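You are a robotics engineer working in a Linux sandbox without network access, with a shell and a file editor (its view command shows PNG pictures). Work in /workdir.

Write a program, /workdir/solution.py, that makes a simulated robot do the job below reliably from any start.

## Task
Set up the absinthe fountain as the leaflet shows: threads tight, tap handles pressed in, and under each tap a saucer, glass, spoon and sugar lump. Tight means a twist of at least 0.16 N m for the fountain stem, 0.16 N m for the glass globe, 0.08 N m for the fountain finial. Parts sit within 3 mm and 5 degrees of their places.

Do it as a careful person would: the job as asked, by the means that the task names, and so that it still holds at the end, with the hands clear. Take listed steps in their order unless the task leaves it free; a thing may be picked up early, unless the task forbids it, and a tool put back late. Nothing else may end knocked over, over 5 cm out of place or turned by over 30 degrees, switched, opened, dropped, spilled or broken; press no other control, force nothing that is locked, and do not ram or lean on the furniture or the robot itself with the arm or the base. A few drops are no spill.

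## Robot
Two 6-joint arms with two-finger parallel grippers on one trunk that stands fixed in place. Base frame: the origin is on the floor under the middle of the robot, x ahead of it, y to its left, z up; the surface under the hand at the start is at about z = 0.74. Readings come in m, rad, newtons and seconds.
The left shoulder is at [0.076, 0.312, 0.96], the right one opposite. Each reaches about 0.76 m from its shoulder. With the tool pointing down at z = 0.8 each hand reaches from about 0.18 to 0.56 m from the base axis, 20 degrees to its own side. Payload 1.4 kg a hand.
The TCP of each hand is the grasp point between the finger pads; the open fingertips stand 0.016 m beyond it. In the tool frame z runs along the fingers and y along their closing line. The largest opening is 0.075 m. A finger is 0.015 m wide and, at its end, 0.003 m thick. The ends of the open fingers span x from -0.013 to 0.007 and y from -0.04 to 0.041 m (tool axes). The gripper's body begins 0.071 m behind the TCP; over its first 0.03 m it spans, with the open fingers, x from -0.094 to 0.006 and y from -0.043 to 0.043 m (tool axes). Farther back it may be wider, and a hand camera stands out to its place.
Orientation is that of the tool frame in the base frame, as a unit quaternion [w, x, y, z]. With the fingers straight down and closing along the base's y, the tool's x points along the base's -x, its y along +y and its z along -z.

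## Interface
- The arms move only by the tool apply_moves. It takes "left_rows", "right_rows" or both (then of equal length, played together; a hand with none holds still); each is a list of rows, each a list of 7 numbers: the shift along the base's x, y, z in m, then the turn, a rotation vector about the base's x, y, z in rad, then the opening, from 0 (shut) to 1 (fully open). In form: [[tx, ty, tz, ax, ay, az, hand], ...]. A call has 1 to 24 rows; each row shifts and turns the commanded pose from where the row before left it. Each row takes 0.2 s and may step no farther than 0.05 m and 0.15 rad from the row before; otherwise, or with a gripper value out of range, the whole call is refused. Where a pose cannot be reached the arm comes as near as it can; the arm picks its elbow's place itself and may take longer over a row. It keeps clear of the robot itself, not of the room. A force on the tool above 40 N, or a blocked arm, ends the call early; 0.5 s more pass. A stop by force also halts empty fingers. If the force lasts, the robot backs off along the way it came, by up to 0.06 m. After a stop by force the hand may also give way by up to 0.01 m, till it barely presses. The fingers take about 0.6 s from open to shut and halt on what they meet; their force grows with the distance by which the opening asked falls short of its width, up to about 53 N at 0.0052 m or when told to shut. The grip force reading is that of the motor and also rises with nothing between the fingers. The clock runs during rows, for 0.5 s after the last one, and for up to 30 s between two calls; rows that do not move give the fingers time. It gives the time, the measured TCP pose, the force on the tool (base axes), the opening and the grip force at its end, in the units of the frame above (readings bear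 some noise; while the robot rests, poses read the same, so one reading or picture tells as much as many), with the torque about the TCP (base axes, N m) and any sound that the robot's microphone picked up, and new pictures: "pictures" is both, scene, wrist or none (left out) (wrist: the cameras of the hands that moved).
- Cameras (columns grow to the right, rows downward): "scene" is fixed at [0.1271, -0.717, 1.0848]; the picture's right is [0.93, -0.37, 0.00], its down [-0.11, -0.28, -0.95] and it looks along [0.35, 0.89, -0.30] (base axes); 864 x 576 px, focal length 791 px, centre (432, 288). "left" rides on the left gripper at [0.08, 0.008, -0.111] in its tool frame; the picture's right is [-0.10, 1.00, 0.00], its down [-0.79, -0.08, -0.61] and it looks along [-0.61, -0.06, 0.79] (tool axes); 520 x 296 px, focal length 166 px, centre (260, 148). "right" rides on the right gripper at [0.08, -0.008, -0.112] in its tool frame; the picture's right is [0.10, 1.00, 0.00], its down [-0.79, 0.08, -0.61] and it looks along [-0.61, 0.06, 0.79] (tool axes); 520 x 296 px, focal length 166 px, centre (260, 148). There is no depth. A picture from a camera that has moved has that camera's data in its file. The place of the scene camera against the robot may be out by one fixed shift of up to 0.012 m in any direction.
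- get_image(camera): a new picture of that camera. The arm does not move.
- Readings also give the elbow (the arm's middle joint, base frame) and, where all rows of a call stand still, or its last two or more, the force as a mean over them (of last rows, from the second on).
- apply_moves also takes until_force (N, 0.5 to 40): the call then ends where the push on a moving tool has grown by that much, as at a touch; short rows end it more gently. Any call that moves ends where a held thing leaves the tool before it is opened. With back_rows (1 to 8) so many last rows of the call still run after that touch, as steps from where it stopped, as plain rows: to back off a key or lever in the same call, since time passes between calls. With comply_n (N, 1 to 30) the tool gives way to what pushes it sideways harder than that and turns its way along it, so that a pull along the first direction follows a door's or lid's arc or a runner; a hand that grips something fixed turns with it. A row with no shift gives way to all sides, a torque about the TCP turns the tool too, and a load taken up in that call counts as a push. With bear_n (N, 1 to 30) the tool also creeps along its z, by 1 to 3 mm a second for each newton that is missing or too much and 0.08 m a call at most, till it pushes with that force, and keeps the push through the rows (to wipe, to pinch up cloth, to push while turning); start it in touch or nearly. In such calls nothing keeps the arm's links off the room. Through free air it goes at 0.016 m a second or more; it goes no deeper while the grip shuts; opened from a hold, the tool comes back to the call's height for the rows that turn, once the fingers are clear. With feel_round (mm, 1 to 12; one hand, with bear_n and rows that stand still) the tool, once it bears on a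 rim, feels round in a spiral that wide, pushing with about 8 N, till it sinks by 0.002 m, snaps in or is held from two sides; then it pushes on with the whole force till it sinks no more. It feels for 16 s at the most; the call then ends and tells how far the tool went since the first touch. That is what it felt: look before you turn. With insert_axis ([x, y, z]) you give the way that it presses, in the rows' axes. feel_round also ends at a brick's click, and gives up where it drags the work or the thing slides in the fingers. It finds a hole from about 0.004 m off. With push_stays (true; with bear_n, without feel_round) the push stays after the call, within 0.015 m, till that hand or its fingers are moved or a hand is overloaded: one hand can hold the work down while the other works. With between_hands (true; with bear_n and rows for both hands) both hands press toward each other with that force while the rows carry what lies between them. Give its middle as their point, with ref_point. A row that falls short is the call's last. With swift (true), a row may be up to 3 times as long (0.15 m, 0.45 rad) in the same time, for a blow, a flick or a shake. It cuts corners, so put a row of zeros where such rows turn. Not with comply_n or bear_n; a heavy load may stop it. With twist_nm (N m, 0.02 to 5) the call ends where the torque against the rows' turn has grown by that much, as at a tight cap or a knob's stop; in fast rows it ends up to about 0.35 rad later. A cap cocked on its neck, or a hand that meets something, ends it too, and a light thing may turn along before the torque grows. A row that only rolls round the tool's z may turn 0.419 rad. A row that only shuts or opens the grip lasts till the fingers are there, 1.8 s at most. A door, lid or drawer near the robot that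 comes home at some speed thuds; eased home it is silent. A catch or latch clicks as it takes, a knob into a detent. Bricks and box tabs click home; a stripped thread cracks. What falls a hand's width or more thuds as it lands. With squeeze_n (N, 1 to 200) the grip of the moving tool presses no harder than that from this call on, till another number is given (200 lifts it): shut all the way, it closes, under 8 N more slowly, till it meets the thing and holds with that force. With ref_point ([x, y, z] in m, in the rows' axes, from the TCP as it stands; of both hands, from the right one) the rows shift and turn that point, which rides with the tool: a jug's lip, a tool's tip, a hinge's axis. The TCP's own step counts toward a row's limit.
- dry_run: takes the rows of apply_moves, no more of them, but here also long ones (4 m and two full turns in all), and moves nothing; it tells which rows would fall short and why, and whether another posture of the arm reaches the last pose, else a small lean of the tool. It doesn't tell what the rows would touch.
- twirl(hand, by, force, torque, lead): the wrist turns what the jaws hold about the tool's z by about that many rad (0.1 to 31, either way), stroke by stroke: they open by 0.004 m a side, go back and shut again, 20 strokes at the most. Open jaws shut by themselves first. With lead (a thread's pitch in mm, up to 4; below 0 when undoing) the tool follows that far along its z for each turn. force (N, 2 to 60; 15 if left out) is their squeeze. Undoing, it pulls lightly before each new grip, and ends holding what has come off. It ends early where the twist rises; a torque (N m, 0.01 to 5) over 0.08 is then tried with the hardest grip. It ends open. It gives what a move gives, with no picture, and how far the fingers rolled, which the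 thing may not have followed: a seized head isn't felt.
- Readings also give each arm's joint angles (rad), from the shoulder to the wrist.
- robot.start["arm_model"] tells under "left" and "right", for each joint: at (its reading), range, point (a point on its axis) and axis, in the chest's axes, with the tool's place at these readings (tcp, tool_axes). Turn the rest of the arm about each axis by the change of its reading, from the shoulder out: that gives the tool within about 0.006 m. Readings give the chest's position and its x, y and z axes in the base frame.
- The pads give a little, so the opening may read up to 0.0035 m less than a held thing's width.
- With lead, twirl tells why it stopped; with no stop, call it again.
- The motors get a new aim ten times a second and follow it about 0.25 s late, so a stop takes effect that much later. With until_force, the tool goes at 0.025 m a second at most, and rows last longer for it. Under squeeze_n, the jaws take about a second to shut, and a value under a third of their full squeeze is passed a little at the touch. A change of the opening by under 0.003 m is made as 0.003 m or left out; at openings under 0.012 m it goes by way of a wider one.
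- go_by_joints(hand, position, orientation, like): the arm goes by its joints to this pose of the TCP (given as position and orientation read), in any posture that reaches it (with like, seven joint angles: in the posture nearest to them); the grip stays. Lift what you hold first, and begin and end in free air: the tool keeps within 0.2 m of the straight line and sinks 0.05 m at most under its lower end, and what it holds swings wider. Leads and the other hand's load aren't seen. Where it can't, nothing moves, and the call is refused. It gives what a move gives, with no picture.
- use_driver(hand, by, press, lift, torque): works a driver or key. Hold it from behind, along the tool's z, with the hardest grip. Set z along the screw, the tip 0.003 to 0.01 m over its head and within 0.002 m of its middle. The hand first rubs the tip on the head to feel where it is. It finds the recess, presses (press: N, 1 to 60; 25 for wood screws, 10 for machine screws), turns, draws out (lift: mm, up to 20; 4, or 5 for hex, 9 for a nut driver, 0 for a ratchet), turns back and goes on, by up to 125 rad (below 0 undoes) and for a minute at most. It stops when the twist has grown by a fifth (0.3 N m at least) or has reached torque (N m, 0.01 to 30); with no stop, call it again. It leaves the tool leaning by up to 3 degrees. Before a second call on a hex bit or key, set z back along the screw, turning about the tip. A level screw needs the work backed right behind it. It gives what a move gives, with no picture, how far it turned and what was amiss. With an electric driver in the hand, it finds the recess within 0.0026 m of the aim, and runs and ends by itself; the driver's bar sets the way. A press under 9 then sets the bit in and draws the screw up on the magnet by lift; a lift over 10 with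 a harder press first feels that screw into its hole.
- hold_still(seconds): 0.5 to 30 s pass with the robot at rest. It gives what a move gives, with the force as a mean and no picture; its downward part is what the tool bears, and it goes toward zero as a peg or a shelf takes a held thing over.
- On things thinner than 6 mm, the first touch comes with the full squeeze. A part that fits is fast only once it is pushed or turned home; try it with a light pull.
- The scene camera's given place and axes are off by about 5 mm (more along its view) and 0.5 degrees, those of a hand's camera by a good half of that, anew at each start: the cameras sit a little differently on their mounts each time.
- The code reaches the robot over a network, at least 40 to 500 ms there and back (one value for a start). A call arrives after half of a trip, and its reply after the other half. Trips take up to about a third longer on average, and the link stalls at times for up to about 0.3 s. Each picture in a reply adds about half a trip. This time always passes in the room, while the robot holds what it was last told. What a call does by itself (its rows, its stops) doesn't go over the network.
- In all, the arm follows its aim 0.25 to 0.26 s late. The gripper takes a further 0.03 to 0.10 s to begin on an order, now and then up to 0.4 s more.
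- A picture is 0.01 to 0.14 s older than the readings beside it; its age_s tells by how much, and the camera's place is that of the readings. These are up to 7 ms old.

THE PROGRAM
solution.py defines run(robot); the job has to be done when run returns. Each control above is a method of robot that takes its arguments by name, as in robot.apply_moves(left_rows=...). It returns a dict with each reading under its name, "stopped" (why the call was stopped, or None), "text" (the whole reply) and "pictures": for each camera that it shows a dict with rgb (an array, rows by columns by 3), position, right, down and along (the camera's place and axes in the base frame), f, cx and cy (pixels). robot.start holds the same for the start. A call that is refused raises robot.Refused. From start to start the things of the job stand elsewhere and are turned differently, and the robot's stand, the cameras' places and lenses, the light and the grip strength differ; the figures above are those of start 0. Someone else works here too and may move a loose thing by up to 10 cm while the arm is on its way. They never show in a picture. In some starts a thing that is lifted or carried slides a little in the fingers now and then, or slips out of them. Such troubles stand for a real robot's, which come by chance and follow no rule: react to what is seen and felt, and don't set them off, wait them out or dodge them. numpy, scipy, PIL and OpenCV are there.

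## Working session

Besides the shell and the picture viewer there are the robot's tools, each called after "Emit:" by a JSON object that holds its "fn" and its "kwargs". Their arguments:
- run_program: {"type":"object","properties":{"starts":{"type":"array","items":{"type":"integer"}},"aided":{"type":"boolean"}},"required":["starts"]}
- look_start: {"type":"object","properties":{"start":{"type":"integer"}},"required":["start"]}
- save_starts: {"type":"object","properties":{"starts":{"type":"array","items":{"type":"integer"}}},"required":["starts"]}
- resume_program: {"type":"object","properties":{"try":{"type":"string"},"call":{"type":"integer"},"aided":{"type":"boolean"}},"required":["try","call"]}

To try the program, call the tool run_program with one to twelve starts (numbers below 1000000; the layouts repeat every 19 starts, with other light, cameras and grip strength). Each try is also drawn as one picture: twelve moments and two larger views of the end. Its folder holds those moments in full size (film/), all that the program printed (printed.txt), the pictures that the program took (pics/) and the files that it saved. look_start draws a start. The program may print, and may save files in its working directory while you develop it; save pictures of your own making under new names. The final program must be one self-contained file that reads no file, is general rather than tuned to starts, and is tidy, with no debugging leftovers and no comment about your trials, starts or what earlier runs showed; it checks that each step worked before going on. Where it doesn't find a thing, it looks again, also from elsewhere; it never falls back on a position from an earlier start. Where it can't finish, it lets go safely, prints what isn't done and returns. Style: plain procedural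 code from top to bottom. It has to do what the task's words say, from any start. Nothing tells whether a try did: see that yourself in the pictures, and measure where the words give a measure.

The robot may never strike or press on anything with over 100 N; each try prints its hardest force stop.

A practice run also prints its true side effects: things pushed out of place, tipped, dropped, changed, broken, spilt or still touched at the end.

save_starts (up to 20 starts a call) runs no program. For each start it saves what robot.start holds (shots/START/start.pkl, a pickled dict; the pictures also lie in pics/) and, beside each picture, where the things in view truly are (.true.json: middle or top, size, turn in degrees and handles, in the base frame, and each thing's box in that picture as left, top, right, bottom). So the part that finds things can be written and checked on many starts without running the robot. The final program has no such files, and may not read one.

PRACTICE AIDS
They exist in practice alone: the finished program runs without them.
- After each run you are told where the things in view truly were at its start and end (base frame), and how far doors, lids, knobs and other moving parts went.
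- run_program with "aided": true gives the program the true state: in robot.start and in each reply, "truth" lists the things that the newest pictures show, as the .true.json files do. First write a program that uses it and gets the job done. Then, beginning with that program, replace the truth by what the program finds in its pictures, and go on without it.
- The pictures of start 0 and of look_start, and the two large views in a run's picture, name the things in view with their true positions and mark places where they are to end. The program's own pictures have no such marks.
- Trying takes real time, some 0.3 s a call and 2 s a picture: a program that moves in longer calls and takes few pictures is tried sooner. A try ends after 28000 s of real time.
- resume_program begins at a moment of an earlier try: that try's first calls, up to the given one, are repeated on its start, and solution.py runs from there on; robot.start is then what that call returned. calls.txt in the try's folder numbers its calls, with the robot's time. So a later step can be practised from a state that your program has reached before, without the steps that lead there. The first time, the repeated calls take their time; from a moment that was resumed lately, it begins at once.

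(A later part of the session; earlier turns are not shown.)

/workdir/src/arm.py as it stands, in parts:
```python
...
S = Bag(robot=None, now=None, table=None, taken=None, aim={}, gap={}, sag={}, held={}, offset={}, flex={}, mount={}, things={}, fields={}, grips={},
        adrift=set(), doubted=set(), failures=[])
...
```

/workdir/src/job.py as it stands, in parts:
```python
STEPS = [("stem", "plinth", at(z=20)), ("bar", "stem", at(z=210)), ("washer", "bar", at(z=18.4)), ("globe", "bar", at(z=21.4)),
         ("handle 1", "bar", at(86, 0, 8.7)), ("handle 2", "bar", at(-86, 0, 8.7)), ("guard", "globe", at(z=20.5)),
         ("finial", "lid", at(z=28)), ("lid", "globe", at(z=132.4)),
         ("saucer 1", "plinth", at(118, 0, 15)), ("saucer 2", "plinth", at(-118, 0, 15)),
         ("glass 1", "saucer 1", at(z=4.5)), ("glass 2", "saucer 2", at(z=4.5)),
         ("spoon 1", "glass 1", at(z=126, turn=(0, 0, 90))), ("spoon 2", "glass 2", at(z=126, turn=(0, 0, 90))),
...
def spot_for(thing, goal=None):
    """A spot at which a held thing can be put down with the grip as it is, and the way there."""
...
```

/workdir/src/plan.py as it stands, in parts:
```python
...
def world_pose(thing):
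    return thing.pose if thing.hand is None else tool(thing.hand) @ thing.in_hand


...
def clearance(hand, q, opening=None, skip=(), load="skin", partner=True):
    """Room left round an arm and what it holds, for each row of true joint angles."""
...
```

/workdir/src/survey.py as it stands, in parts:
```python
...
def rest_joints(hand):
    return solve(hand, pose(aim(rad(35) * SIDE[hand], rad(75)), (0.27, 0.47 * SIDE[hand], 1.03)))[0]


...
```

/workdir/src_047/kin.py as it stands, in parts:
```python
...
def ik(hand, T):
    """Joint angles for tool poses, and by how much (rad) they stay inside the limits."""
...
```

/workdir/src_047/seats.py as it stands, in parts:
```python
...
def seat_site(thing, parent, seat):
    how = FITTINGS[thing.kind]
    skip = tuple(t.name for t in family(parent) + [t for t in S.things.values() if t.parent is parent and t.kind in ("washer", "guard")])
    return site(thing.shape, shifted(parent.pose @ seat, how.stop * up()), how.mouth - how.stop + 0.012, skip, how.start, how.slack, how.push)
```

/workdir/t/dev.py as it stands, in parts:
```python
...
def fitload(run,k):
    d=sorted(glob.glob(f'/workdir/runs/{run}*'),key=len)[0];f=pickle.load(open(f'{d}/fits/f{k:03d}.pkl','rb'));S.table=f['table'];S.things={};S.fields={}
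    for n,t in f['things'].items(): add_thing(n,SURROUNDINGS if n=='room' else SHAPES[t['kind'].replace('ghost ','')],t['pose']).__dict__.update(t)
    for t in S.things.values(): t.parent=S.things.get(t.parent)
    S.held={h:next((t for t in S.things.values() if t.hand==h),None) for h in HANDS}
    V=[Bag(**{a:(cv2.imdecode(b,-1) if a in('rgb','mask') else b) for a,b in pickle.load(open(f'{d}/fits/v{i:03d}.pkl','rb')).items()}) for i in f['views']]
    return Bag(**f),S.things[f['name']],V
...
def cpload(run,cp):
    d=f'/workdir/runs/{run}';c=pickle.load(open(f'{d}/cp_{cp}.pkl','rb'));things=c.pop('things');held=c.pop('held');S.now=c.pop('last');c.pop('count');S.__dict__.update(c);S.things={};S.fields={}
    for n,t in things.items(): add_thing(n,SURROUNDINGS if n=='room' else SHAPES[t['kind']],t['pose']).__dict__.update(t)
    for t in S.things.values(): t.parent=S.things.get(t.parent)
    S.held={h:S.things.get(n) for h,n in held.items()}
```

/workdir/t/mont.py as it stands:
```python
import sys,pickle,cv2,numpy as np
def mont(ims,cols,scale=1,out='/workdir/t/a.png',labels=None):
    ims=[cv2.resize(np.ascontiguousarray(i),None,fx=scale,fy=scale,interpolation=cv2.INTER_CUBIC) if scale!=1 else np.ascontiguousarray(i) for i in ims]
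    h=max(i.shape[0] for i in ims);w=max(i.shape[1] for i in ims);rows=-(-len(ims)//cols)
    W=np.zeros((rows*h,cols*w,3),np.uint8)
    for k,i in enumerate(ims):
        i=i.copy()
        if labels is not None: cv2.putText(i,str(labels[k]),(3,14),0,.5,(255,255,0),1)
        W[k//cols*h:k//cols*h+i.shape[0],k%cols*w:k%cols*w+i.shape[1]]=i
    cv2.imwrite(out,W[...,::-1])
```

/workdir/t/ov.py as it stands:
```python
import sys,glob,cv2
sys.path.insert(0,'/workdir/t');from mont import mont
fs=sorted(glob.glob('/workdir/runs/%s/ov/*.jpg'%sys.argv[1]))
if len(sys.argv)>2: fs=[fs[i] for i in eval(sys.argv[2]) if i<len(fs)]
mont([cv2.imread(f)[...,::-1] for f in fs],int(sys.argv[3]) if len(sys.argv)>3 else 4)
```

```bash
cd /workdir; cat src/grip.py
```

```text
def across(low, high, width, cost=0.0):
    """A hold across a round part's axis, between two heights."""
    return (0, 0, low), (0, 0, high), EY, width, cost


HOLDS = {
    "stem": [across(29, 50, 18.2, 0.3), across(80, 100, 30.4), across(105, 150, 22, 0.5), across(155, 183, 17), across(204, 206, 28.8)],
    "bar": [((0, 0, 10), (0, 0, 12), (np.sin(a), np.cos(a), 0), 35.6, 0.0) for a in rad([-35, -20, 0, 20, 35])]
           + [((28, 0, 9.2), (45, 0, 9.2), (0, np.cos(a), np.sin(a)), 9.8, 1.5) for a in rad([-55, -30, 0, 30, 55, 90])],
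    "washer": [across(1.5, 1.5, 31.8)],
    "globe": [across(1, 4, 50), across(133, 138, 65.6)],
    "handle": [((0, y, 20), (0, y, 28), EX, 21.6, 0.0) for y in (-2, 2)] + [((0, 0, 26), (0, 0, 29), EY, 5.4, 0.0), across(3, 7, 9, 2.0)],
    "guard": [across(106, 110, 13.4), across(106, 110, 13.4), across(60, 90, 5.8, 0.3)],
    "lid": [across(33, 34, 4.4)],
    "crowned lid": [across(44, 47, 21.6)],
    "finial": [across(16, 19, 21.6), across(16, 19, 21.6), ((0, 0, 16.5), (0, 0, 16.5), EZ, 33, 2.0)],
    "saucer": [((0, 46, 14.5), (0, 48, 15.9), (0, -0.575, 0.818), 3.0, 0.0)],
    "glass": [across(84, 105, 62), across(84, 105, 62), across(116, 121, 67, 2.0)],
    "spoon": [((-62, 0, 1), (-50, 0, 1), EY, 10.2, 0.0), ((-22, 0, 1), (-14, 0, 1), EY, 42, 0.5)],
    "sugar": [((0, 0, 9), (0, 0, 12), EY, 15.6, 0.0)],
}
SPARES = {"saucer": (3.3, 4), "guard": (4, 6), "lid": (4, 6), "sugar": (4, 6)}
PAD = np.array([(x, 0, z) for z in (16, 13, 10, 7, 4, 0, -4, -9, -15, -22, -29) for x in np.linspace(6, -9 - 0.7 * (16 - z), 7)]) / 1000
CORNER_BALLS = [0, 4, 47, 53, 54, 58, 101, 107, -1]


def grips_of(thing, count=3600):
    """Many ways to hold a kind of thing: tool poses in its frame, with widths, openings and costs.

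    For a flat thing some of them skim the plane that it lies on with a corner of the fingertips.
    """
    kind = thing.kind
    if (thing.name, kind) not in S.grips:
        choice = rng.integers(len(HOLDS[kind]), size=count)
        low, high, closing, width, cost = (np.array(column, float)[choice] for column in zip(*HOLDS[kind]))
        contact, closing = (low + rng.uniform(size=(count, 1)) * (high - low)) / 1000, unit(closing) * rng.choice([-1, 1], (count, 1))
        R = tool_frame(np.cross(closing, rng.normal(size=(count, 3))), closing)
        depth = rng.choice([0.0145, 0.013, 0.012, 0.01, 0.008, 0.005, 0.001, -0.003], count)
        aside = np.where(rng.uniform(size=count) < 0.35, rng.uniform(0.0, 0.003, count), 0.25 * depth - 0.005)
        skims, slope = (kind in ("washer", "spoon")) & (R[:, 2, 2] < -0.7) & (rng.uniform(size=count) < 0.4), R[:, 2, 0]
        aside[skims] = (-0.0015 - 0.006 * np.clip(slope / 0.15, -1, 1))[skims]
        depth[skims] = 0.016 + (contact[:, 2] - 0.0004 - slope * aside + np.minimum(0.006 * slope, -0.009 * slope))[skims] / R[skims, 2, 2]
        frames = pose(R, contact - R[..., 0] * aside[:, None] - R[..., 2] * depth[:, None])
        width, spare = width / 1000, rng.choice(SPARES.get(kind, (3.5, 5, 7, 7, 11)), count) / 1000

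        def room(points):
            return pieces_distance(thing.shape.pieces, carry(frames, points).reshape(-1, 3)).reshape(count, -1)

        bite = room(np.concatenate([PAD + np.outer(side * width / 2, EY)[:, None] for side in (-1, 1)], 1)).min(1)
        width, opening = width - 2 * bite, np.minimum(width - 2 * bite + 2 * spare, MAX_GAP)
        free = (room(hand_balls("left", opening)) - HAND_RADII).min(1)
        kept = (np.abs(bite) < (0.003 if kind in ("stem", "glass") else 0.0012)) & (free > (0.001 if kind in SPARES else 0.003))
        cost = cost + 4 * ramp(depth, 0.007, 0.016) ** 3 + 0.3 * ramp(depth, 0.002, -0.004) + 0.8 * ramp(free, 0.009, 0.003) + (0.5 + 300 * aside) * (aside > 0)
        cost += 1.5 * (kind == "bar") * (width > 0.03) * ramp(R[:, 2, 2], -0.7, -0.45)
        S.grips[thing.name, kind] = Bag(frames=frames[kept], contact=contact[kept], width=width[kept], opening=opening[kept],
                                        cost=cost[kept], skims=skims[kept])
    return S.grips[thing.name, kind]


def lies_flat(thing):
    return carry(inv(S.table), middle(thing))[2] < 0.004


def grip_number(grips, k):
    return Bag(frame=grips.frames[k], contact=grips.contact[k], width=grips.width[k], opening=grips.opening[k], number=k, faults=0)


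def like_places(form, place, count=24):
    """The places at which a thing looks the same as at this one."""
    count = form.folds or count
    return place @ pose(axis_turn(2, np.arange(count) * 2 * np.pi / count))


def site(form, place, entry=None, skip=(), turn=0.0, slack=((0, 0),), push=0.0, count=24):
    """Where a thing is or is to go.

    It comes straight down from the height of the entry, may touch the things in skip and has then to be turned clockwise or pushed.
    Slack lists the tilts and heights at which it may be let go.
    """
    choices = [(shifted(like, lift * up()) @ turn_about(form.centre, tilt * EX), lift, 6 * abs(tilt) + 100 * lift)
               for (tilt, lift), like in product(slack, like_places(form, place, count))]
    places, lifts, costs = map(np.array, zip(*choices))
    checks = [pose(p=np.outer((entry or 0.02) - lifts, up()))]
    checks += [np.broadcast_to(turn_about(place[:3, 3], -turn * up()), places.shape)] * (turn > 0)
    return Bag(origin=place[:3, 3], places=places, costs=costs, checks=checks, entry=entry, skip=skip, turn=turn, push=push)


def strain(form, places, contact, closing):
    """The cost of the turning load that a thing's weight puts on a grip."""
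    moment = 9.81 * form.mass * np.cross(form.weight_at - contact, places[..., 2, :3])
    twisting = np.abs((moment * closing).sum(-1))
    return 5 * twisting + 25 * np.maximum(twisting - 0.12, 0) + 2 * norm(moment, axis=-1)


def posture_cost(q, reach):
    return 1.5 * ramp(reach, 0.25, 0) ** 2 + 0.15 * (q[..., 4] - np.pi / 2) ** 2 + 0.08 * q[..., 5] ** 2


def over_table(hand, T, openings):
    """A quick measure of how far the hand keeps off the table's top."""
    corners = carry(inv(S.table) @ T, hand_balls(hand, openings)[:, CORNER_BALLS])
    return (np.maximum(corners[..., 2], corners[..., 1] - TABLE_HALF[1]) - HAND_RADII[CORNER_BALLS]).min(1)


def hold_table(hand, thing, where, grips, allowed, most=1200):
    """The cost of holding a thing at each of a site's places with each of the grips."""
    costs = np.full((len(where.places), len(grips.cost)), np.inf)
    T = where.places[:, None] @ grips.frames[allowed]
    q, reach = solve(hand, T)
    p, g = np.nonzero(reach > 0)
    T, q, reach, g = T[p, g], q[p, g], reach[p, g], allowed[g]
    for check in where.checks:
        reach = np.minimum(reach, solve(hand, check[p] @ T)[1])
    cost = where.costs[p] + grips.cost[g] / 2 + strain(thing.shape, where.places[p], grips.contact[g], grips.frames[g, :3, 1])
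    for failed in S.failures:
        cost = cost + 2 * ramp(norm((T - failed)[:, :3] * (1, 1, 1, 5), axis=(1, 2)), 0.7, 0.2)
    if thing.kind == "sugar":
        cost = cost + 2 * ramp(carry(T, S.mount[hand][:3, 3])[:, 2] - where.origin[2], 0, -0.05)
    if where.push:
        torque = where.push * jacobian(hand, q, where.origin)[:, 5]
        told = told_joints(hand, q, torque)
        reach, cost = np.minimum(reach, within_limits(told)), cost + 0.6 * norm(torque[:, 3:], axis=1)
    kept = np.nonzero((over_table(hand, T, grips.opening[g]) > 0) & (reach > 0))[0]
    kept = kept[np.argsort((cost + posture_cost(q, reach))[kept] + rng.exponential(1.0, len(kept)))[:3 * most]]
    for some in np.split(kept, range(most // 2, len(kept), most // 2)):
        if len(some) and np.isfinite(costs).sum() < most / 4:
            spare = np.minimum(reach[some], laden_room(hand, q[some], thing.shape, where.places[p[some]], MAX_LAG if where.entry else MAX_LIFT_LAG))
            room = clearance(hand, q[some], grips.opening[g[some]], (thing.name,), load=None, partner=False)
            if thing.shape.size < 0.06:
                room = np.minimum(room, clearance(hand, q[some], grips.width[g[some]], (thing.name,), load=None, partner=False))
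            total = cost[some] + posture_cost(q[some], spare) + 2 * ramp(room, 0.008, 0) ** 3
            if where.push:
                total += 4 * ramp(trunk_room(hand, arm_balls(hand, told[some], 0.02)), 0.008, -0.025)
            costs[p[some], g[some]] = np.where((room > 0) & (spare > 0), total, np.inf)
    return costs


def hold_costs(hand, thing, where, allowed=None, most=1200):
    """For each grip of a thing, the least cost of holding it so at a site, and at which of the site's places."""
    grips = grips_of(thing)
    allowed = np.arange(len(grips.cost)) if allowed is None else allowed
    costs = hold_table(hand, thing, where, grips, allowed[lies_flat(thing) | ~grips.skims[allowed]], most)
    return costs.min(0), where.places[costs.argmin(0)]


def passage(hand, thing, place, grip, where):
    """How the empty hand gets to a thing at a place, and how the thing gets away from there; or None."""
    T, kept = place @ grip.frame, (thing.pose, thing.in_hand, S.held[hand])
    thing.pose, S.held[hand] = place, None
    empty = way_out(hand, T, grip.opening)
    thing.in_hand, S.held[hand] = inv(grip.frame), thing
    loaded = None
    if empty and where.entry is None:
        loaded = way_out(hand, T, grip.width, True, where.skip)
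    elif empty:
        rise = where.entry - (place[:3, 3] - where.origin) @ up()
        shifts = np.outer(np.linspace(0, rise, int(rise / 0.008) + 2)[1:], up())
        turned = [turn_about(place[:3, 3], -share * where.turn * up()) @ shifted(T, shifts[0]) for share in (0.3, 0.6, 1)]
        q, reach = solve(hand, np.concatenate([shifted(T, shifts), turned]))
        room = min(clearance(hand, q, grip.width, load=None, partner=False).min(),
                   clearance(hand, q, grip.width, where.skip, partner=False).min())
        loaded = Bag(shifts=shifts, cost=posture_cost(q, reach).max() / 2 + 2 * ramp(room, 0.005, 0) ** 2) if reach.min() > 0 and room > 0.0005 else None
    thing.pose, thing.in_hand, S.held[hand] = kept
    return Bag(place=place, in_hand=inv(grip.frame), origin=where.origin, empty=empty.shifts, loaded=loaded.shifts, cost=empty.cost + loaded.cost) if loaded else None


def best_move(hand, thing, here, source, there, target, tries=14):
    """The best grip that works at two sites, given the hold costs of both."""
    grips, total, best = grips_of(thing), source[0] + target[0], None
    for _ in range(tries):
        k = total.argmin()
        if total[k] >= (best.cost - 1.2 if best else np.inf):
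            break
        grip = grip_number(grips, k)
        start = passage(hand, thing, source[1][k], grip, here)
        end = start and passage(hand, thing, target[1][k], grip, there)
        if end and (not best or total[k] + start.cost + end.cost < best.cost):
            best = Bag(hand=hand, grip=grip, start=start, end=end, site=there, onward=[], cost=total[k] + start.cost + end.cost)
        total = total + 0.5 * (norm(source[1][:, :3] @ grips.frames - source[1][k, :3] @ grip.frame, axis=(1, 2)) < 0.25)
        total[k] = np.inf
    return best


def direct_move(thing, here, there, targets):
    """The best move of a thing between two sites by either hand, given the hold costs at the second; or None."""
    moves = [best_move(hand, thing, here, hold_costs(hand, thing, here, np.nonzero(np.isfinite(target[0]))[0]), there, target)
             for hand, target in targets.items()]
    return min(filter(None, moves), key=lambda move: move.cost, default=None)


def free_spots(thing, lean=0.0, count=5000):
    """Places on the table, or in a recess of the plinth, where a thing could be put down, if need be leaning by an angle."""
    form, plinth = thing.shape, S.things["plinth"]
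    rests = [pose(axis_turn(1, tilt)) @ rest for rest in form.rests[:2 if thing.hand or thing.pose[2, 2] < 0.9 else form.usual] for tilt in (-lean, lean)]
    rests = np.array([pose(p=-carry(rest, form.links[:, 0])[:, 2].min() * EZ) @ rest for rest in rests])
    x, y = (rng.uniform(-1, 1, (count, 2)) * TABLE_HALF).T
    places = on_table(x, y, rng.uniform(-np.pi, np.pi, count), rests[rng.integers(len(rests), size=count)])
    points = carry(places, form.skin[::len(form.skin) // 50 + 1])
    local = carry(inv(S.table), points)
    inside = ((np.abs(local[..., :2]) < TABLE_HALF - 0.025).all(-1) | (local[..., 2] > 0.012)).all(1) & (local[..., 0].max(1) < TABLE_HALF[0] - 0.04)
    places = places[inside][room_for(points[inside], 0.0, (thing.name, "room")) > 0.015]
    recesses = [plinth.pose @ at(x, 0, 15) for x in (-118, 118) if thing.kind in ("globe", "stem", "glass", "guard", "crowned lid")]
    return np.array([r for r in recesses if room_for(carry(r, form.skin), 0.0, (thing.name, "room", "plinth")) > 0.015] + list(places[:1000]))


def spot_site(thing, spot):
    return site(thing.shape, spot, 0.03, ("room", "plinth"), slack=[(0, 0), (0, 0.003), (0, 0.007)][:3 if thing.hand else 1])


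def likely_grips(costs, count=60):
    return np.argsort(costs + rng.exponential(0.5, len(costs)))[:min(count, np.isfinite(costs).sum())]


def promise(thing, spots, holds, draws=50):
    """A quick guess at the cost of holding a thing at each of many spots with a grip that also works at another site."""
    grips, result = grips_of(thing), np.full(len(spots), np.inf)
    spins = like_places(thing.shape, np.eye(4))
    for hand, (costs, _) in holds.items():
        if np.isfinite(costs).any():
            g = rng.choice(likely_grips(costs), (len(spots), draws))
            T = spots[:, None] @ spins[rng.integers(len(spins), size=g.shape)] @ grips.frames[g]
            q, reach = solve(hand, T)
            s, d = np.nonzero(reach > 0.05)
            cost = costs[g[s, d]] + posture_cost(q[s, d], reach[s, d]) + grips.cost[g[s, d]] / 2
            np.minimum.at(result, s, np.where(over_table(hand, T[s, d], grips.opening[g[s, d]]) > 0, cost, np.inf))
    return result


def link(thing, there, holds):
    """The hand that holds a thing best both at a site and at the one of the hold costs, with that cost and its hold costs there."""
    held = {hand: hold_costs(hand, thing, there, likely_grips(costs), 40) for hand, (costs, _) in holds.items()}
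    hand = min(held, key=lambda hand: (held[hand][0] + holds[hand][0]).min())
    return Bag(hand=hand, held=held[hand], cost=(held[hand][0] + holds[hand][0]).min())


def plan_move(thing, goal, depth=1):
    """The next move that brings a thing to its goal: straight there, or to a free spot from which it gets on better."""
    engaged = norm(thing.pose[:3, 3] - goal.origin) < 0.015
    here = site(thing.shape, thing.pose, goal.entry if engaged else None, goal.skip if engaged else (), count=36)
    targets = {hand: hold_costs(hand, thing, goal) for hand in HANDS}
    moves = [direct_move(thing, here, goal, targets)]
    for meant in thing.onward[-1:]:
        source, target = (hold_costs(meant.hand, thing, where, np.array([meant.grip.number])) for where in (here, goal))
        moves.append(best_move(meant.hand, thing, here, source, goal, target))
    best = min(filter(None, moves), key=lambda move: move.cost, default=None)
    limit = best.cost if best else np.inf
    if limit < 7 + 3 * len(thing.onward):
        return best
    sources, spots = {hand: hold_costs(hand, thing, here) for hand in HANDS}, free_spots(thing)
    for hand, source in sources.items():
        move = best_move(hand, thing, here, source, goal, hold_costs(hand, thing, goal, np.nonzero(np.isfinite(source[0]))[0]), 8)
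        if move and move.cost < limit:
            best, limit = move, move.cost
    ahead, stops = promise(thing, spots, targets), []
    guesses = promise(thing, spots, sources) + ahead
    for k in np.argsort(guesses + rng.exponential(0.7, len(spots)))[:min(np.isfinite(guesses).sum(), 60)]:
        there = spot_site(thing, spots[k])
        first = link(thing, there, sources)
        last = link(thing, there, targets) if first.cost < np.inf else first
        stops += [(first.cost + last.cost, there, first, last)] * bool(last.cost < np.inf)
        if len(stops) == 16:
            break
    for cost, there, first, last in sorted(stops, key=lambda stop: stop[0]):
        move = max(first.cost, last.cost) + 2.5 < limit and best_move(first.hand, thing, here, sources[first.hand], there, first.held, 6)
        onward = move and best_move(last.hand, thing, there, last.held, goal, targets[last.hand], 6)
        total = np.hypot(move.cost, onward.cost) + 2 if onward else np.inf
        if total < limit:
            best, limit, move.onward = move, total, [onward]
    if best is None and depth and any(np.isfinite(costs).any() for costs, _ in sources.values()):
        for k in np.argsort(ahead + 2 * (spots[:, 2, 2] < 0.9) + 4 * norm(spots[:, :3, 3] - thing.pose[:3, 3], axis=1) + rng.exponential(0.5, len(spots)))[:4]:
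            best = best or plan_move(thing, spot_site(thing, spots[k]), 0)
    return best


def landing(thing, where):
    """How a held thing gets to a site with the grip as it is, or None."""
    grip = thing.grip
    grip.frame = inv(thing.in_hand)
    single = Bag(frames=grip.frame[None], contact=grip.contact[None], width=np.array([grip.width]), opening=np.array([grip.opening]), cost=np.zeros(1))
    costs, best = hold_table(thing.hand, thing, where, single, np.arange(1))[:, 0], None
    for k in np.argsort(costs)[:8]:
        way = costs[k] < (best.cost - 0.3 if best else np.inf) and passage(thing.hand, thing, where.places[k], grip, where)
        if way and (not best or way.cost + costs[k] < best.cost):
            best, way.cost = way, way.cost + costs[k]
    return best


def turning_grip(thing, push):
    """The hand, the grip and the start of the best long clockwise stroke round a standing thing."""
    grips, step, best = grips_of(thing), rad(10), None
    some = np.nonzero((grips.width > 0.02) & (grips.opening > grips.width + 0.007))[0]
    some = some[np.argsort(grips.cost[some] + rng.exponential(0.5, len(some)))[:90]]
    places = thing.pose @ pose(axis_turn(2, -step * np.arange(36)))
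    for hand in HANDS:
        q, reach = solve(hand, places[:, None] @ grips.frames[some])
        torque = push * jacobian(hand, q, thing.pose[:3, 3])[..., 5, :]
        good = (np.minimum(reach, 0.05 + within_limits(told_joints(hand, q, torque))) > 0.08) & (np.abs(q - np.roll(q, 1, 0)).max(-1) < 0.45)
        if good.any():
            openings = np.broadcast_to(grips.opening[some], good.shape)[good]
            good[good] = clearance(hand, q[good], openings, (thing.name,), partner=False) > 0.003
        runs = np.cumprod([np.roll(good, -k, 0) for k in range(18)], 0)
        effort = (runs * [np.roll(posture_cost(q, reach) + 0.6 * norm(torque[..., 3:], axis=-1), -k, 0) for k in range(18)]).max(0)
        costs = 60 / (runs.sum(0) + 0.1) + grips.cost[some] + effort
        for start, k in zip(*np.unravel_index(np.argsort(costs, None)[:12], costs.shape)):
            grip, count = grip_number(grips, some[k]), runs[:, start, k].sum()
            way = count > 3 and costs[start, k] < (best.cost if best else np.inf) and way_out(hand, places[start] @ grip.frame, grip.opening)
            if way and (not best or costs[start, k] + way.cost < best.cost):
                best = Bag(hand=hand, grip=grip, place=places[start], empty=way.shifts, angles=step * np.arange(count), cost=costs[start, k] + way.cost)
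    if best is None:
        raise Trouble(f"no hand can turn the {thing.name}")
    return best
```

```bash
cd /workdir; cat t/dev.py | cut -c1-260; cat t/g14.py; cat runs/048_start47/pics/147_left.json; ls runs/048_start47/fits runs/048_start47/ov
```

```text
import os
os.environ['OPENBLAS_NUM_THREADS']='1'
import sys,pickle,time,glob,json
sys.path.insert(0,'/workdir/t')
for _m in open('/workdir/src/ORDER').read().split():
    exec(compile(open(f'/workdir/src/{_m}.py').read(),f'/workdir/src/{_m}.py','exec'))
from mont import mont
np.set_printoptions(precision=3,suppress=True,linewidth=200)
def reset():
    for h in HANDS: S.offset[h]=np.zeros(6);S.flex[h]=USUAL_FLEX.copy();S.mount[h]=nominal_mount(h);S.held[h]=None
def truth(start):
    out={}
    for c in ['scene','left','right']:
        for t in json.load(open(f'/workdir/shots/{start%19}/pics/000_{c}.true.json'))['things']:
            out[(t['name'],tuple(t['centre']))]=t
    return list(out.values())
def load(start,run='006'):
    d=pickle.load(open(f'/workdir/runs/{run if start<12 else "008"}_start{start}/survey.pkl','rb'))
    S.offset,S.flex,S.mount,S.views,S.now,S.aim,S.gap=d['offset'],d['flex'],d['mount'],d['views'],d['now'],d['aim'],d['gap']
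    S.held={h:None for h in HANDS};S.sag={h:np.zeros(6) for h in HANDS};S.things={};S.fields={};S.calibration=d['cal'];S.pairs=d['pairs']
    return d
def cloud():
    P=S.pairs;V=S.views
    first=np.cumsum([0]+[len(v.spots) for v in V[:30]]);spots=np.concatenate([v.spots for v in V[:30]]);T=np.array([v.pose for v in V])
    a=np.einsum('nij,nj->ni',T[P[:,0],:3,:3],spots[first[P[:,0]]+P[:,1]]);b=np.einsum('nij,nj->ni',T[P[:,2],:3,:3],spots[first[P[:,2]]+P[:,3]])
    ca,cb=T[P[:,0],:3,3],T[P[:,2],:3,3];n=np.cross(a,b);nn=(n*n).sum(1)
    ta=(np.cross(cb-ca,b)*n).sum(1)/nn;tb=(np.cross(cb-ca,a)*n).sum(1)/nn
    ok=(nn>0.3**2)&(ta>0.05)&(tb>0.05)&(ta<.6)&(tb<.6)
    return ((ca+a*ta[:,None]+cb+b*tb[:,None])/2)[ok]
def rectify(v,T,xs,ys):
    G=np.stack([*np.meshgrid(xs,ys),np.zeros((len(ys),len(xs)))],-1)
    u,d=project(v,G@T[:3,:3].T+T[:3,3]);u=np.float32(u);u[d<.02]=-99
    return cv2.remap(v.rgb,u[...,0],u[...,1],cv2.INTER_CUBIC),cv2.remap(1-hand_mask(v),u[...,0],u[...,1],cv2.INTER_NEAREST)>0,d
def ortho(views,T,xs,ys):
    A=[]
    for v in views:
        im,ok,d=rectify(v,T,xs,ys);A.append(np.where((ok&(d<.5))[...,None],np.float32(im),np.nan))
    import warnings;warnings.simplefilter('ignore')
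    return np.uint8(np.nan_to_num(np.nanmedian(A,0)))
def grid(im,xs,ys,step,every=1):
    im=np.ascontiguousarray(im);ov=im.copy()
    for ax,vals in enumerate((xs,ys)):
        for k in range(int(np.ceil(min(vals)/step)),int(np.floor(max(vals)/step))+1):
            p=int(round((k*step-vals[0])/(vals[1]-vals[0])))
            cv2.line(ov,*([(p,0),(p,9999)] if ax==0 else [(0,p),(9999,p)]),(0,255,255) if k%every==0 else (0,140,140),1)
            if k%every==0: cv2.putText(im,'%g'%round(k*step*1000),(p+2,10) if ax==0 else (0,p-2),0,.38,(255,255,0),1);cv2.putText(ov,'%g'%round(k*step*1000),(p+2,10) if ax==0 else (0,p-2),0,.38,(255,255,0),1)
    return cv2.addWeighted(im,.7,ov,.3,0)
def close():
    load(0);return pickle.load(open('/workdir/runs/007_start0/close.pkl','rb'))
def facing(v,X,up=EZ):
    z=unit(X-v.pose[:3,3]);x=unit(np.cross(z,up));return pose(np.stack([x,np.cross(z,x),z],1),X)
def upgrade(V):
    for v in V:
        if hasattr(v,'tools'): v.mask=hand_mask(v);continue
        P=v.pose.copy();T=v.tool.copy();q=v.q.copy()
        v.time=1.0;v.gaps={v.hand:v.gap,other(v.hand):.075};v.facing=rest_joints(other(v.hand))-S.offset[other(v.hand)];v.facing_torque=np.zeros(6)
        place_view(v);v.pose,v.tool,v.q=P,T,q;v.tools[v.hand]=T;prepare(v)
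    return V
def overlay(v,items,X,r,size=380,aspect=.76,up=EZ,skip=()):
    T=facing(v,X,up);xs=np.linspace(-r,r,size);k=int(size*(1-aspect)/2);ys=xs[k:size-k];im=rectify(v,T,xs,ys)[0];eye=v.pose[:3,3]
    for form,place in items:
        e=edges_in(v,form,place,screens_before(v,carry(place,form.centre),form.size,skip),most=600);d=e.points-eye;P=eye+d*(((X-eye)@T[:3,2])/(d@T[:3,2]))[:,None];L=carry(inv(T),P)
        for (x,y,_),o in zip(L,e.outline): cv2.circle(im,(int((x-xs[0])/(xs[1]-xs[0])*16),int((y-ys[0])/(xs[1]-xs[0])*16)),12,(0,255,0) if o else (255,0,255),-1,cv2.LINE_AA,4)
    return im
def found(s):
    load(s);upgrade(S.views);S.table,P=pickle.load(open(f'/workdir/t/found{s}.pkl','rb'))
    for n,p in P.items(): add_thing(n,SHAPES[n.rstrip(' 12')],p)
    add_thing('room',SURROUNDINGS,S.table)
def topview(scale=450,extra=()):
    im=np.full((int(.75*scale),int(1.45*scale),3),30,np.uint8);px=lambda P:np.int32(np.c_[(.98-P[:,1])*scale,(.88-P[:,0])*scale])
    cv2.fillConvexPoly(im,cv2.convexHull(px(carry(S.table,TABLE.corners))),(70,75,85))
    for h in HANDS:
        for r in (.5,.6,.7): cv2.circle(im,tuple(px(np.array([[.06,.3*SIDE[h]]]))[0]),int(r*scale),(0,110,0) if h=='left' else (110,0,0),1)
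    col={GOLD:(230,180,0),STEEL:(170,190,200),GLASS:(90,200,230),WHITE:(235,235,235),WOOD:(150,100,60),RED:(255,0,0),BLUE:(0,0,255),BLACK:(0,0,0),GREY:(120,120,120)}
    A=[(carry(t.pose,t.shape.skin),t.shape.paints) for t in S.things.values() if t.kind in SHAPES]+[(P,np.full(len(P),RED)) for P in extra]
    P=np.concatenate([a for a,_ in A]);M=np.concatenate([m for _,m in A]);o=np.argsort(P[:,2])
    for (u,v),m in zip(px(P[o]),M[o]): cv2.circle(im,(int(u),int(v)),0,col[m],-1)
    return im
def state(run,cp):
    d=pickle.load(open(f'/workdir/runs/{run}/cp_{cp}.pkl','rb'));things=d.pop('things');held=d.pop('held');S.__dict__.update(d);S.things={}
    for n,t in things.items(): add_thing(n,SURROUNDINGS if n=='room' else SHAPES[n.rstrip(' 12')],t['pose']).__dict__.update(t)
    S.held={h:S.things.get(n) for h,n in held.items()}
    C=pickle.load(open(f'/workdir/runs/{run}/calls.pkl','rb'));S.now=[c[3] for c in C if c[0]<=S.count and c[1]!='get_image'][-1]
    S.views=pickle.load(open(f'/workdir/runs/{run}/views.pkl','rb'));return S.views
def dpose(A,B):
    return 'd%s r%s'%(((B[:3,3]-A[:3,3])*1000).round(1),np.degrees(rotvec(B[:3,:3]@A[:3,:3].T)).round(2))
def fitload(run,k):
    d=sorted(glob.glob(f'/workdir/runs/{run}*'),key=len)[0];f=pickle.load(open(f'{d}/fits/f{k:03d}.pkl','rb'));S.table=f['table'];S.things={};S.fields={}
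    for n,t in f['things'].items(): add_thing(n,SURROUNDINGS if n=='room' else SHAPES[t['kind'].replace('ghost ','')],t['pose']).__dict__.update(t)
    for t in S.things.values(): t.parent=S.things.get(t.parent)
    S.held={h:next((t for t in S.things.values() if t.hand==h),None) for h in HANDS}
    V=[Bag(**{a:(cv2.imdecode(b,-1) if a in('rgb','mask') else b) for a,b in pickle.load(open(f'{d}/fits/v{i:03d}.pkl','rb')).items()}) for i in f['views']]
    return Bag(**f),S.things[f['name']],V
def crop(v,items,X,r,skip=(),n=400):
    z=unit(X-v.pose[:3,3]);x=unit(np.cross(z,EZ));T=pose(np.stack([x,np.cross(z,x),z],1),X);xs=np.linspace(-r,r,n);eye=v.pose[:3,3]
    u=np.float32(project(v,carry(T,np.stack([*np.meshgrid(xs,xs),np.zeros((n,n))],-1)))[0]);im=cv2.remap(v.rgb,u[...,0],u[...,1],cv2.INTER_CUBIC)
    for form,place in items:
        e=edges_in(v,form,place,screens_before(v,carry(place,form.centre),form.size,skip),most=150);d=e.points-eye;L=carry(inv(T),eye+d*(((X-eye)@z)/(d@z))[:,None])
        for a,b,_ in L: cv2.circle(im,(int((a-xs[0])/(xs[1]-xs[0])*16),int((b-xs[0])/(xs[1]-xs[0])*16)),12,(0,255,0),-1,cv2.LINE_AA,4)
    return im
def note(*a): pass
def log(*a): print(*a)
def moment(run,k,cp,count=None):
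    """state at fit k of a run (calibration from checkpoint cp), with the fit applied"""
    d=sorted(glob.glob(f'/workdir/runs/{run}*'),key=len)[0];st=int(d.split('start')[-1])
    if cp: c=pickle.load(open(cp if '/' in cp else f'{d}/cp_{cp}.pkl','rb'))
    else: load(st);c=dict(adrift=set())
    for key in('things','held','last','count'): c.pop(key,0)
    S.__dict__.update(c);f,th,V=fitload(run,k);C=pickle.load(open(f'{d}/calls.pkl','rb'))
    last=[x for x in C if x[1]!='get_image' and x[3]['clock']<=V[-1].time+.01][-1];S.now=last[3];S.aim=last[4]
    if f.hand: th.in_hand=f.place
    else: th.pose=f.place
    return f,th,V
def ghosts():
    G={n:add_thing('ghost '+n,S.things[n].shape,np.eye(4)) for n,p,seat in STEPS[:2]+STEPS[3:6]}
    for n,p,seat in STEPS[:2]+STEPS[3:6]: G[n].pose=(G[p].pose if p in G else S.things[p].pose)@seat;G[n].since=1e9
def cpload(run,cp):
    d=f'/workdir/runs/{run}';c=pickle.load(open(f'{d}/cp_{cp}.pkl','rb'));things=c.pop('things');held=c.pop('held');S.now=c.pop('last');c.pop('count');S.__dict__.update(c);S.things={};S.fields={}
    for n,t in things.items(): add_thing(n,SURROUNDINGS if n=='room' else SHAPES[t['kind']],t['pose']).__dict__.update(t)
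    for t in S.things.values(): t.parent=S.things.get(t.parent)
    S.held={h:S.things.get(n) for h,n in held.items()}
exec(open('/workdir/t/dev.py').read())
class Picked(Exception): pass
def pick(thing,move): raise Picked(thing,move)
for rep in range(int(sys.argv[4]) if len(sys.argv)>4 else 2):
    cpload(sys.argv[1],sys.argv[2]);S.grips={};J={h:rest_joints(h) for h in HANDS};joints=lambda h:J[h]
    n,p,seat=[s for s in STEPS if s[0]==sys.argv[3]][0];t=S.things[n];par=S.things[p];t0=time.process_time();out=[]
    t.parent=None;goal=seat_site(t,par,seat)
    for k in range(5):
        log=lambda *a:None;told=lambda m:''
        try: fetch(t,goal)
        except Picked as e: th,m=e.args
        except Trouble as e: out.append('NONE');break
        pit=lambda w:np.degrees(np.arcsin(-(w.place@m.grip.frame)[2,2]))
        out.append('%s%s c%.1f z%.0f w%.0f p%.0f/%.0f'%(th.name+' ' if th is not t else '',m.hand[0],m.cost,m.grip.contact[2]*1000,m.grip.width*1000,pit(m.start),pit(m.end)))
        th.pose=m.end.place;th.onward=th.onward+m.onward;th.parent=None
        if m.site is goal: break
    print('%4.1fs %s'%(time.process_time()-t0,' => '.join(out)),flush=True)
{"position": [0.365, 0.3906, 0.8462], "right": [-0.6323, -0.2573, -0.7306], "down": [-0.7238, -0.1401, 0.6757], "along": [-0.2762, 0.9561, -0.0977], "f": 165.6, "cx": 260.0, "cy": 148.0, "age_s": 0.029}runs/048_start47/fits:
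f000.pkl
f001.pkl
f002.pkl
f003.pkl
f004.pkl
f005.pkl
f006.pkl
v000.pkl
v001.pkl
v002.pkl
v003.pkl
v004.pkl
v005.pkl

runs/048_start47/ov:
000.jpg
001.jpg
002.jpg
003.jpg
004.jpg
005.jpg
006.jpg
```

```bash
cd /workdir; cat > t/hang.py <<'E'
exec(open('/workdir/t/dev.py').read())
cpload('048_start47','stock')
f,th,V=fitload('048_start47',6)
th.in_hand=f.place
v=V[-1];print(v.hand,[k for k in v.__dict__],th.hand)
J={'left':v.q if v.hand=='left' else v.facing,'right':rest_joints('right')}
J['left']=ik('left',v.tools['left'])[0]
joints=lambda h:J[h];gap=lambda h:0.0194 if h=='left' else .075
S.gap={'left':0.0,'right':.075}
park=lambda h:None
print(world_pose(th)[:3,3],world_pose(th)[:3,2],clearance('left',J['left']),th.planned.origin)
_pr=plan_route;_ld=landing
def plan_route(*a,**k):
    t=time.process_time();r=_pr(*a,**k);print(' route %.1fs'%(time.process_time()-t),r is not None,flush=True);return r
def landing(*a,**k):
    t=time.process_time();r=_ld(*a,**k);print(' landing %.2fs'%(time.process_time()-t),r is not None,end='',flush=True);return r
goal=seat_site(th,S.things['plinth'],STEPS[0][2])
t0=time.process_time()
spot_for(th,goal);print(time.process_time()-t0)
E
timeout 200 python3 t/hang.py 2>&1 | cut -c1-600 | head -60
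```

```text
left ['hand', 'rgb', 'f', 'read', 'gap', 'centre', 'torque', 'time', 'gaps', 'facing', 'facing_torque', 'q', 'tool', 'pose', 'tools', 'arm', 'mask', 'balance', 'level', 'grain', 'saved'] left
[0.344 0.48  0.818] [-0.085  0.956 -0.28 ] [-0.001] [0.347 0.479 0.763]
 landing 0.01s False landing 0.03s True
```

```bash
cd /workdir; sed -i 's/^t0=time.process_time()/import faulthandler;faulthandler.dump_traceback_later(15,repeat=True)\nt0=time.process_time()/' t/hang.py; timeout 50 python3 t/hang.py 2>&1 | cut -c1-200 | head -60
```

```text
left ['hand', 'rgb', 'f', 'read', 'gap', 'centre', 'torque', 'time', 'gaps', 'facing', 'facing_torque', 'q', 'tool', 'pose', 'tools', 'arm', 'mask', 'balance', 'level', 'grain', 'saved'] left
[0.344 0.48  0.818] [-0.085  0.956 -0.28 ] [-0.001] [0.347 0.479 0.763]
 landing 0.01s False landing 0.04s TrueTimeout (0:00:15)!
Thread 0x00007f6be5303780 (most recent call first):
  File "/workdir/src/solid.py", line 81 in piece_distance
  File "/workdir/src/solid.py", line 91 in pieces_distance
  File "/workdir/src/plan.py", line 52 in room_for
  File "/workdir/src/plan.py", line 85 in clearance
  File "/workdir/src/plan.py", line 168 in route
  File "/workdir/src/plan.py", line 174 in <genexpr>
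  File "/workdir/src/plan.py", line 175 in <genexpr>
  File "/workdir/src/plan.py", line 175 in plan_route
  File "/workdir/t/hang.py", line 14 in plan_route
  File "/workdir/src/handle.py", line 226 in approach
  File "/workdir/src/job.py", line 67 in spot_for
  File "/workdir/t/hang.py", line 20 in <module>
Timeout (0:00:15)!
Thread 0x00007f6be5303780 (most recent call first):
  File "/workdir/src/solid.py", line 91 in pieces_distance
  File "/workdir/src/plan.py", line 52 in room_for
  File "/workdir/src/plan.py", line 85 in clearance
  File "/workdir/src/plan.py", line 168 in route
  File "/workdir/src/plan.py", line 174 in <genexpr>
  File "/workdir/src/plan.py", line 175 in <genexpr>
  File "/workdir/src/plan.py", line 175 in plan_route
  File "/workdir/t/hang.py", line 14 in plan_route
  File "/workdir/src/handle.py", line 226 in approach
  File "/workdir/src/job.py", line 67 in spot_for
  File "/workdir/t/hang.py", line 20 in <module>
Timeout (0:00:15)!
Thread 0x00007f6be5303780 (most recent call first):
  File "/workdir/src/kin.py", line 28 in pose
  File "/workdir/src/kin.py", line 58 in links
  File "/workdir/src/plan.py", line 25 in arm_balls
  File "/workdir/src/plan.py", line 80 in clearance
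  File "/workdir/src/plan.py", line 168 in route
  File "/workdir/src/plan.py", line 174 in <genexpr>
  File "/workdir/src/plan.py", line 175 in <genexpr>
  File "/workdir/src/plan.py", line 175 in plan_route
  File "/workdir/t/hang.py", line 14 in plan_route
  File "/workdir/src/handle.py", line 226 in approach
  File "/workdir/src/job.py", line 67 in spot_for
  File "/workdir/t/hang.py", line 20 in <module>
```

```bash
cd /workdir; grep "=====\|TROUBLE\|blocked" runs/048_start28/log.txt runs/048_start66/log.txt | cut -c1-200; python3 t/ov.py 048_start9 "[3,4,5,6,7,8,9]" 4
```

```text
runs/048_start28/log.txt:  154 ===== glass 2 left c2.5 at [ 0.   0.  85.6] w64/74 p22/22 to [390.3 686.8 738.5] stop
runs/048_start28/log.txt:  234 ===== stem left c8.0 at [  0.    0.  136.1] w21/31 p41/6 to [540.5 572.8 736.2] stop
runs/048_start28/log.txt:  275   settle blocked [-0.1 -0.4 -1.4] [ -3.2  -2.7 -11.3] F[-6.7 -3.8  2.6] M[0.08, -0.02, -0.02] gap 30.7 grip 0
runs/048_start28/log.txt:  315   settle blocked [-1.8 -1.9 -2.3] [-4.7 -4.3 -9.6] F[-0.5  0.2 -3.9] M[-0.02, 0.02, -0.02] gap 21.1 grip 51
runs/048_start28/log.txt:  324 ===== stem left c0.6 at [  0.   0. 205.] w29/51 p44/44 to [420.1 280.2 763. ] final
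runs/048_start66/log.txt:  141 ===== stem left c9.8 at [ 0.   0.  42.2] w19/26 p31/45 to [548.2 -59.3 759.5] stop
runs/048_start66/log.txt:  235   settle blocked [-1.1  1.8 -2.2] [ -3.9   4.2 -10.8] F[-1.4  1.1 -1.8] M[0.11, -0.13, -0.02] gap 18.8 grip 51
runs/048_start66/log.txt:  244 ===== stem left c1.4 at [ 0.   0.  88.7] w31/53 p58/27 to [419.6 280.3 763.6] final
```

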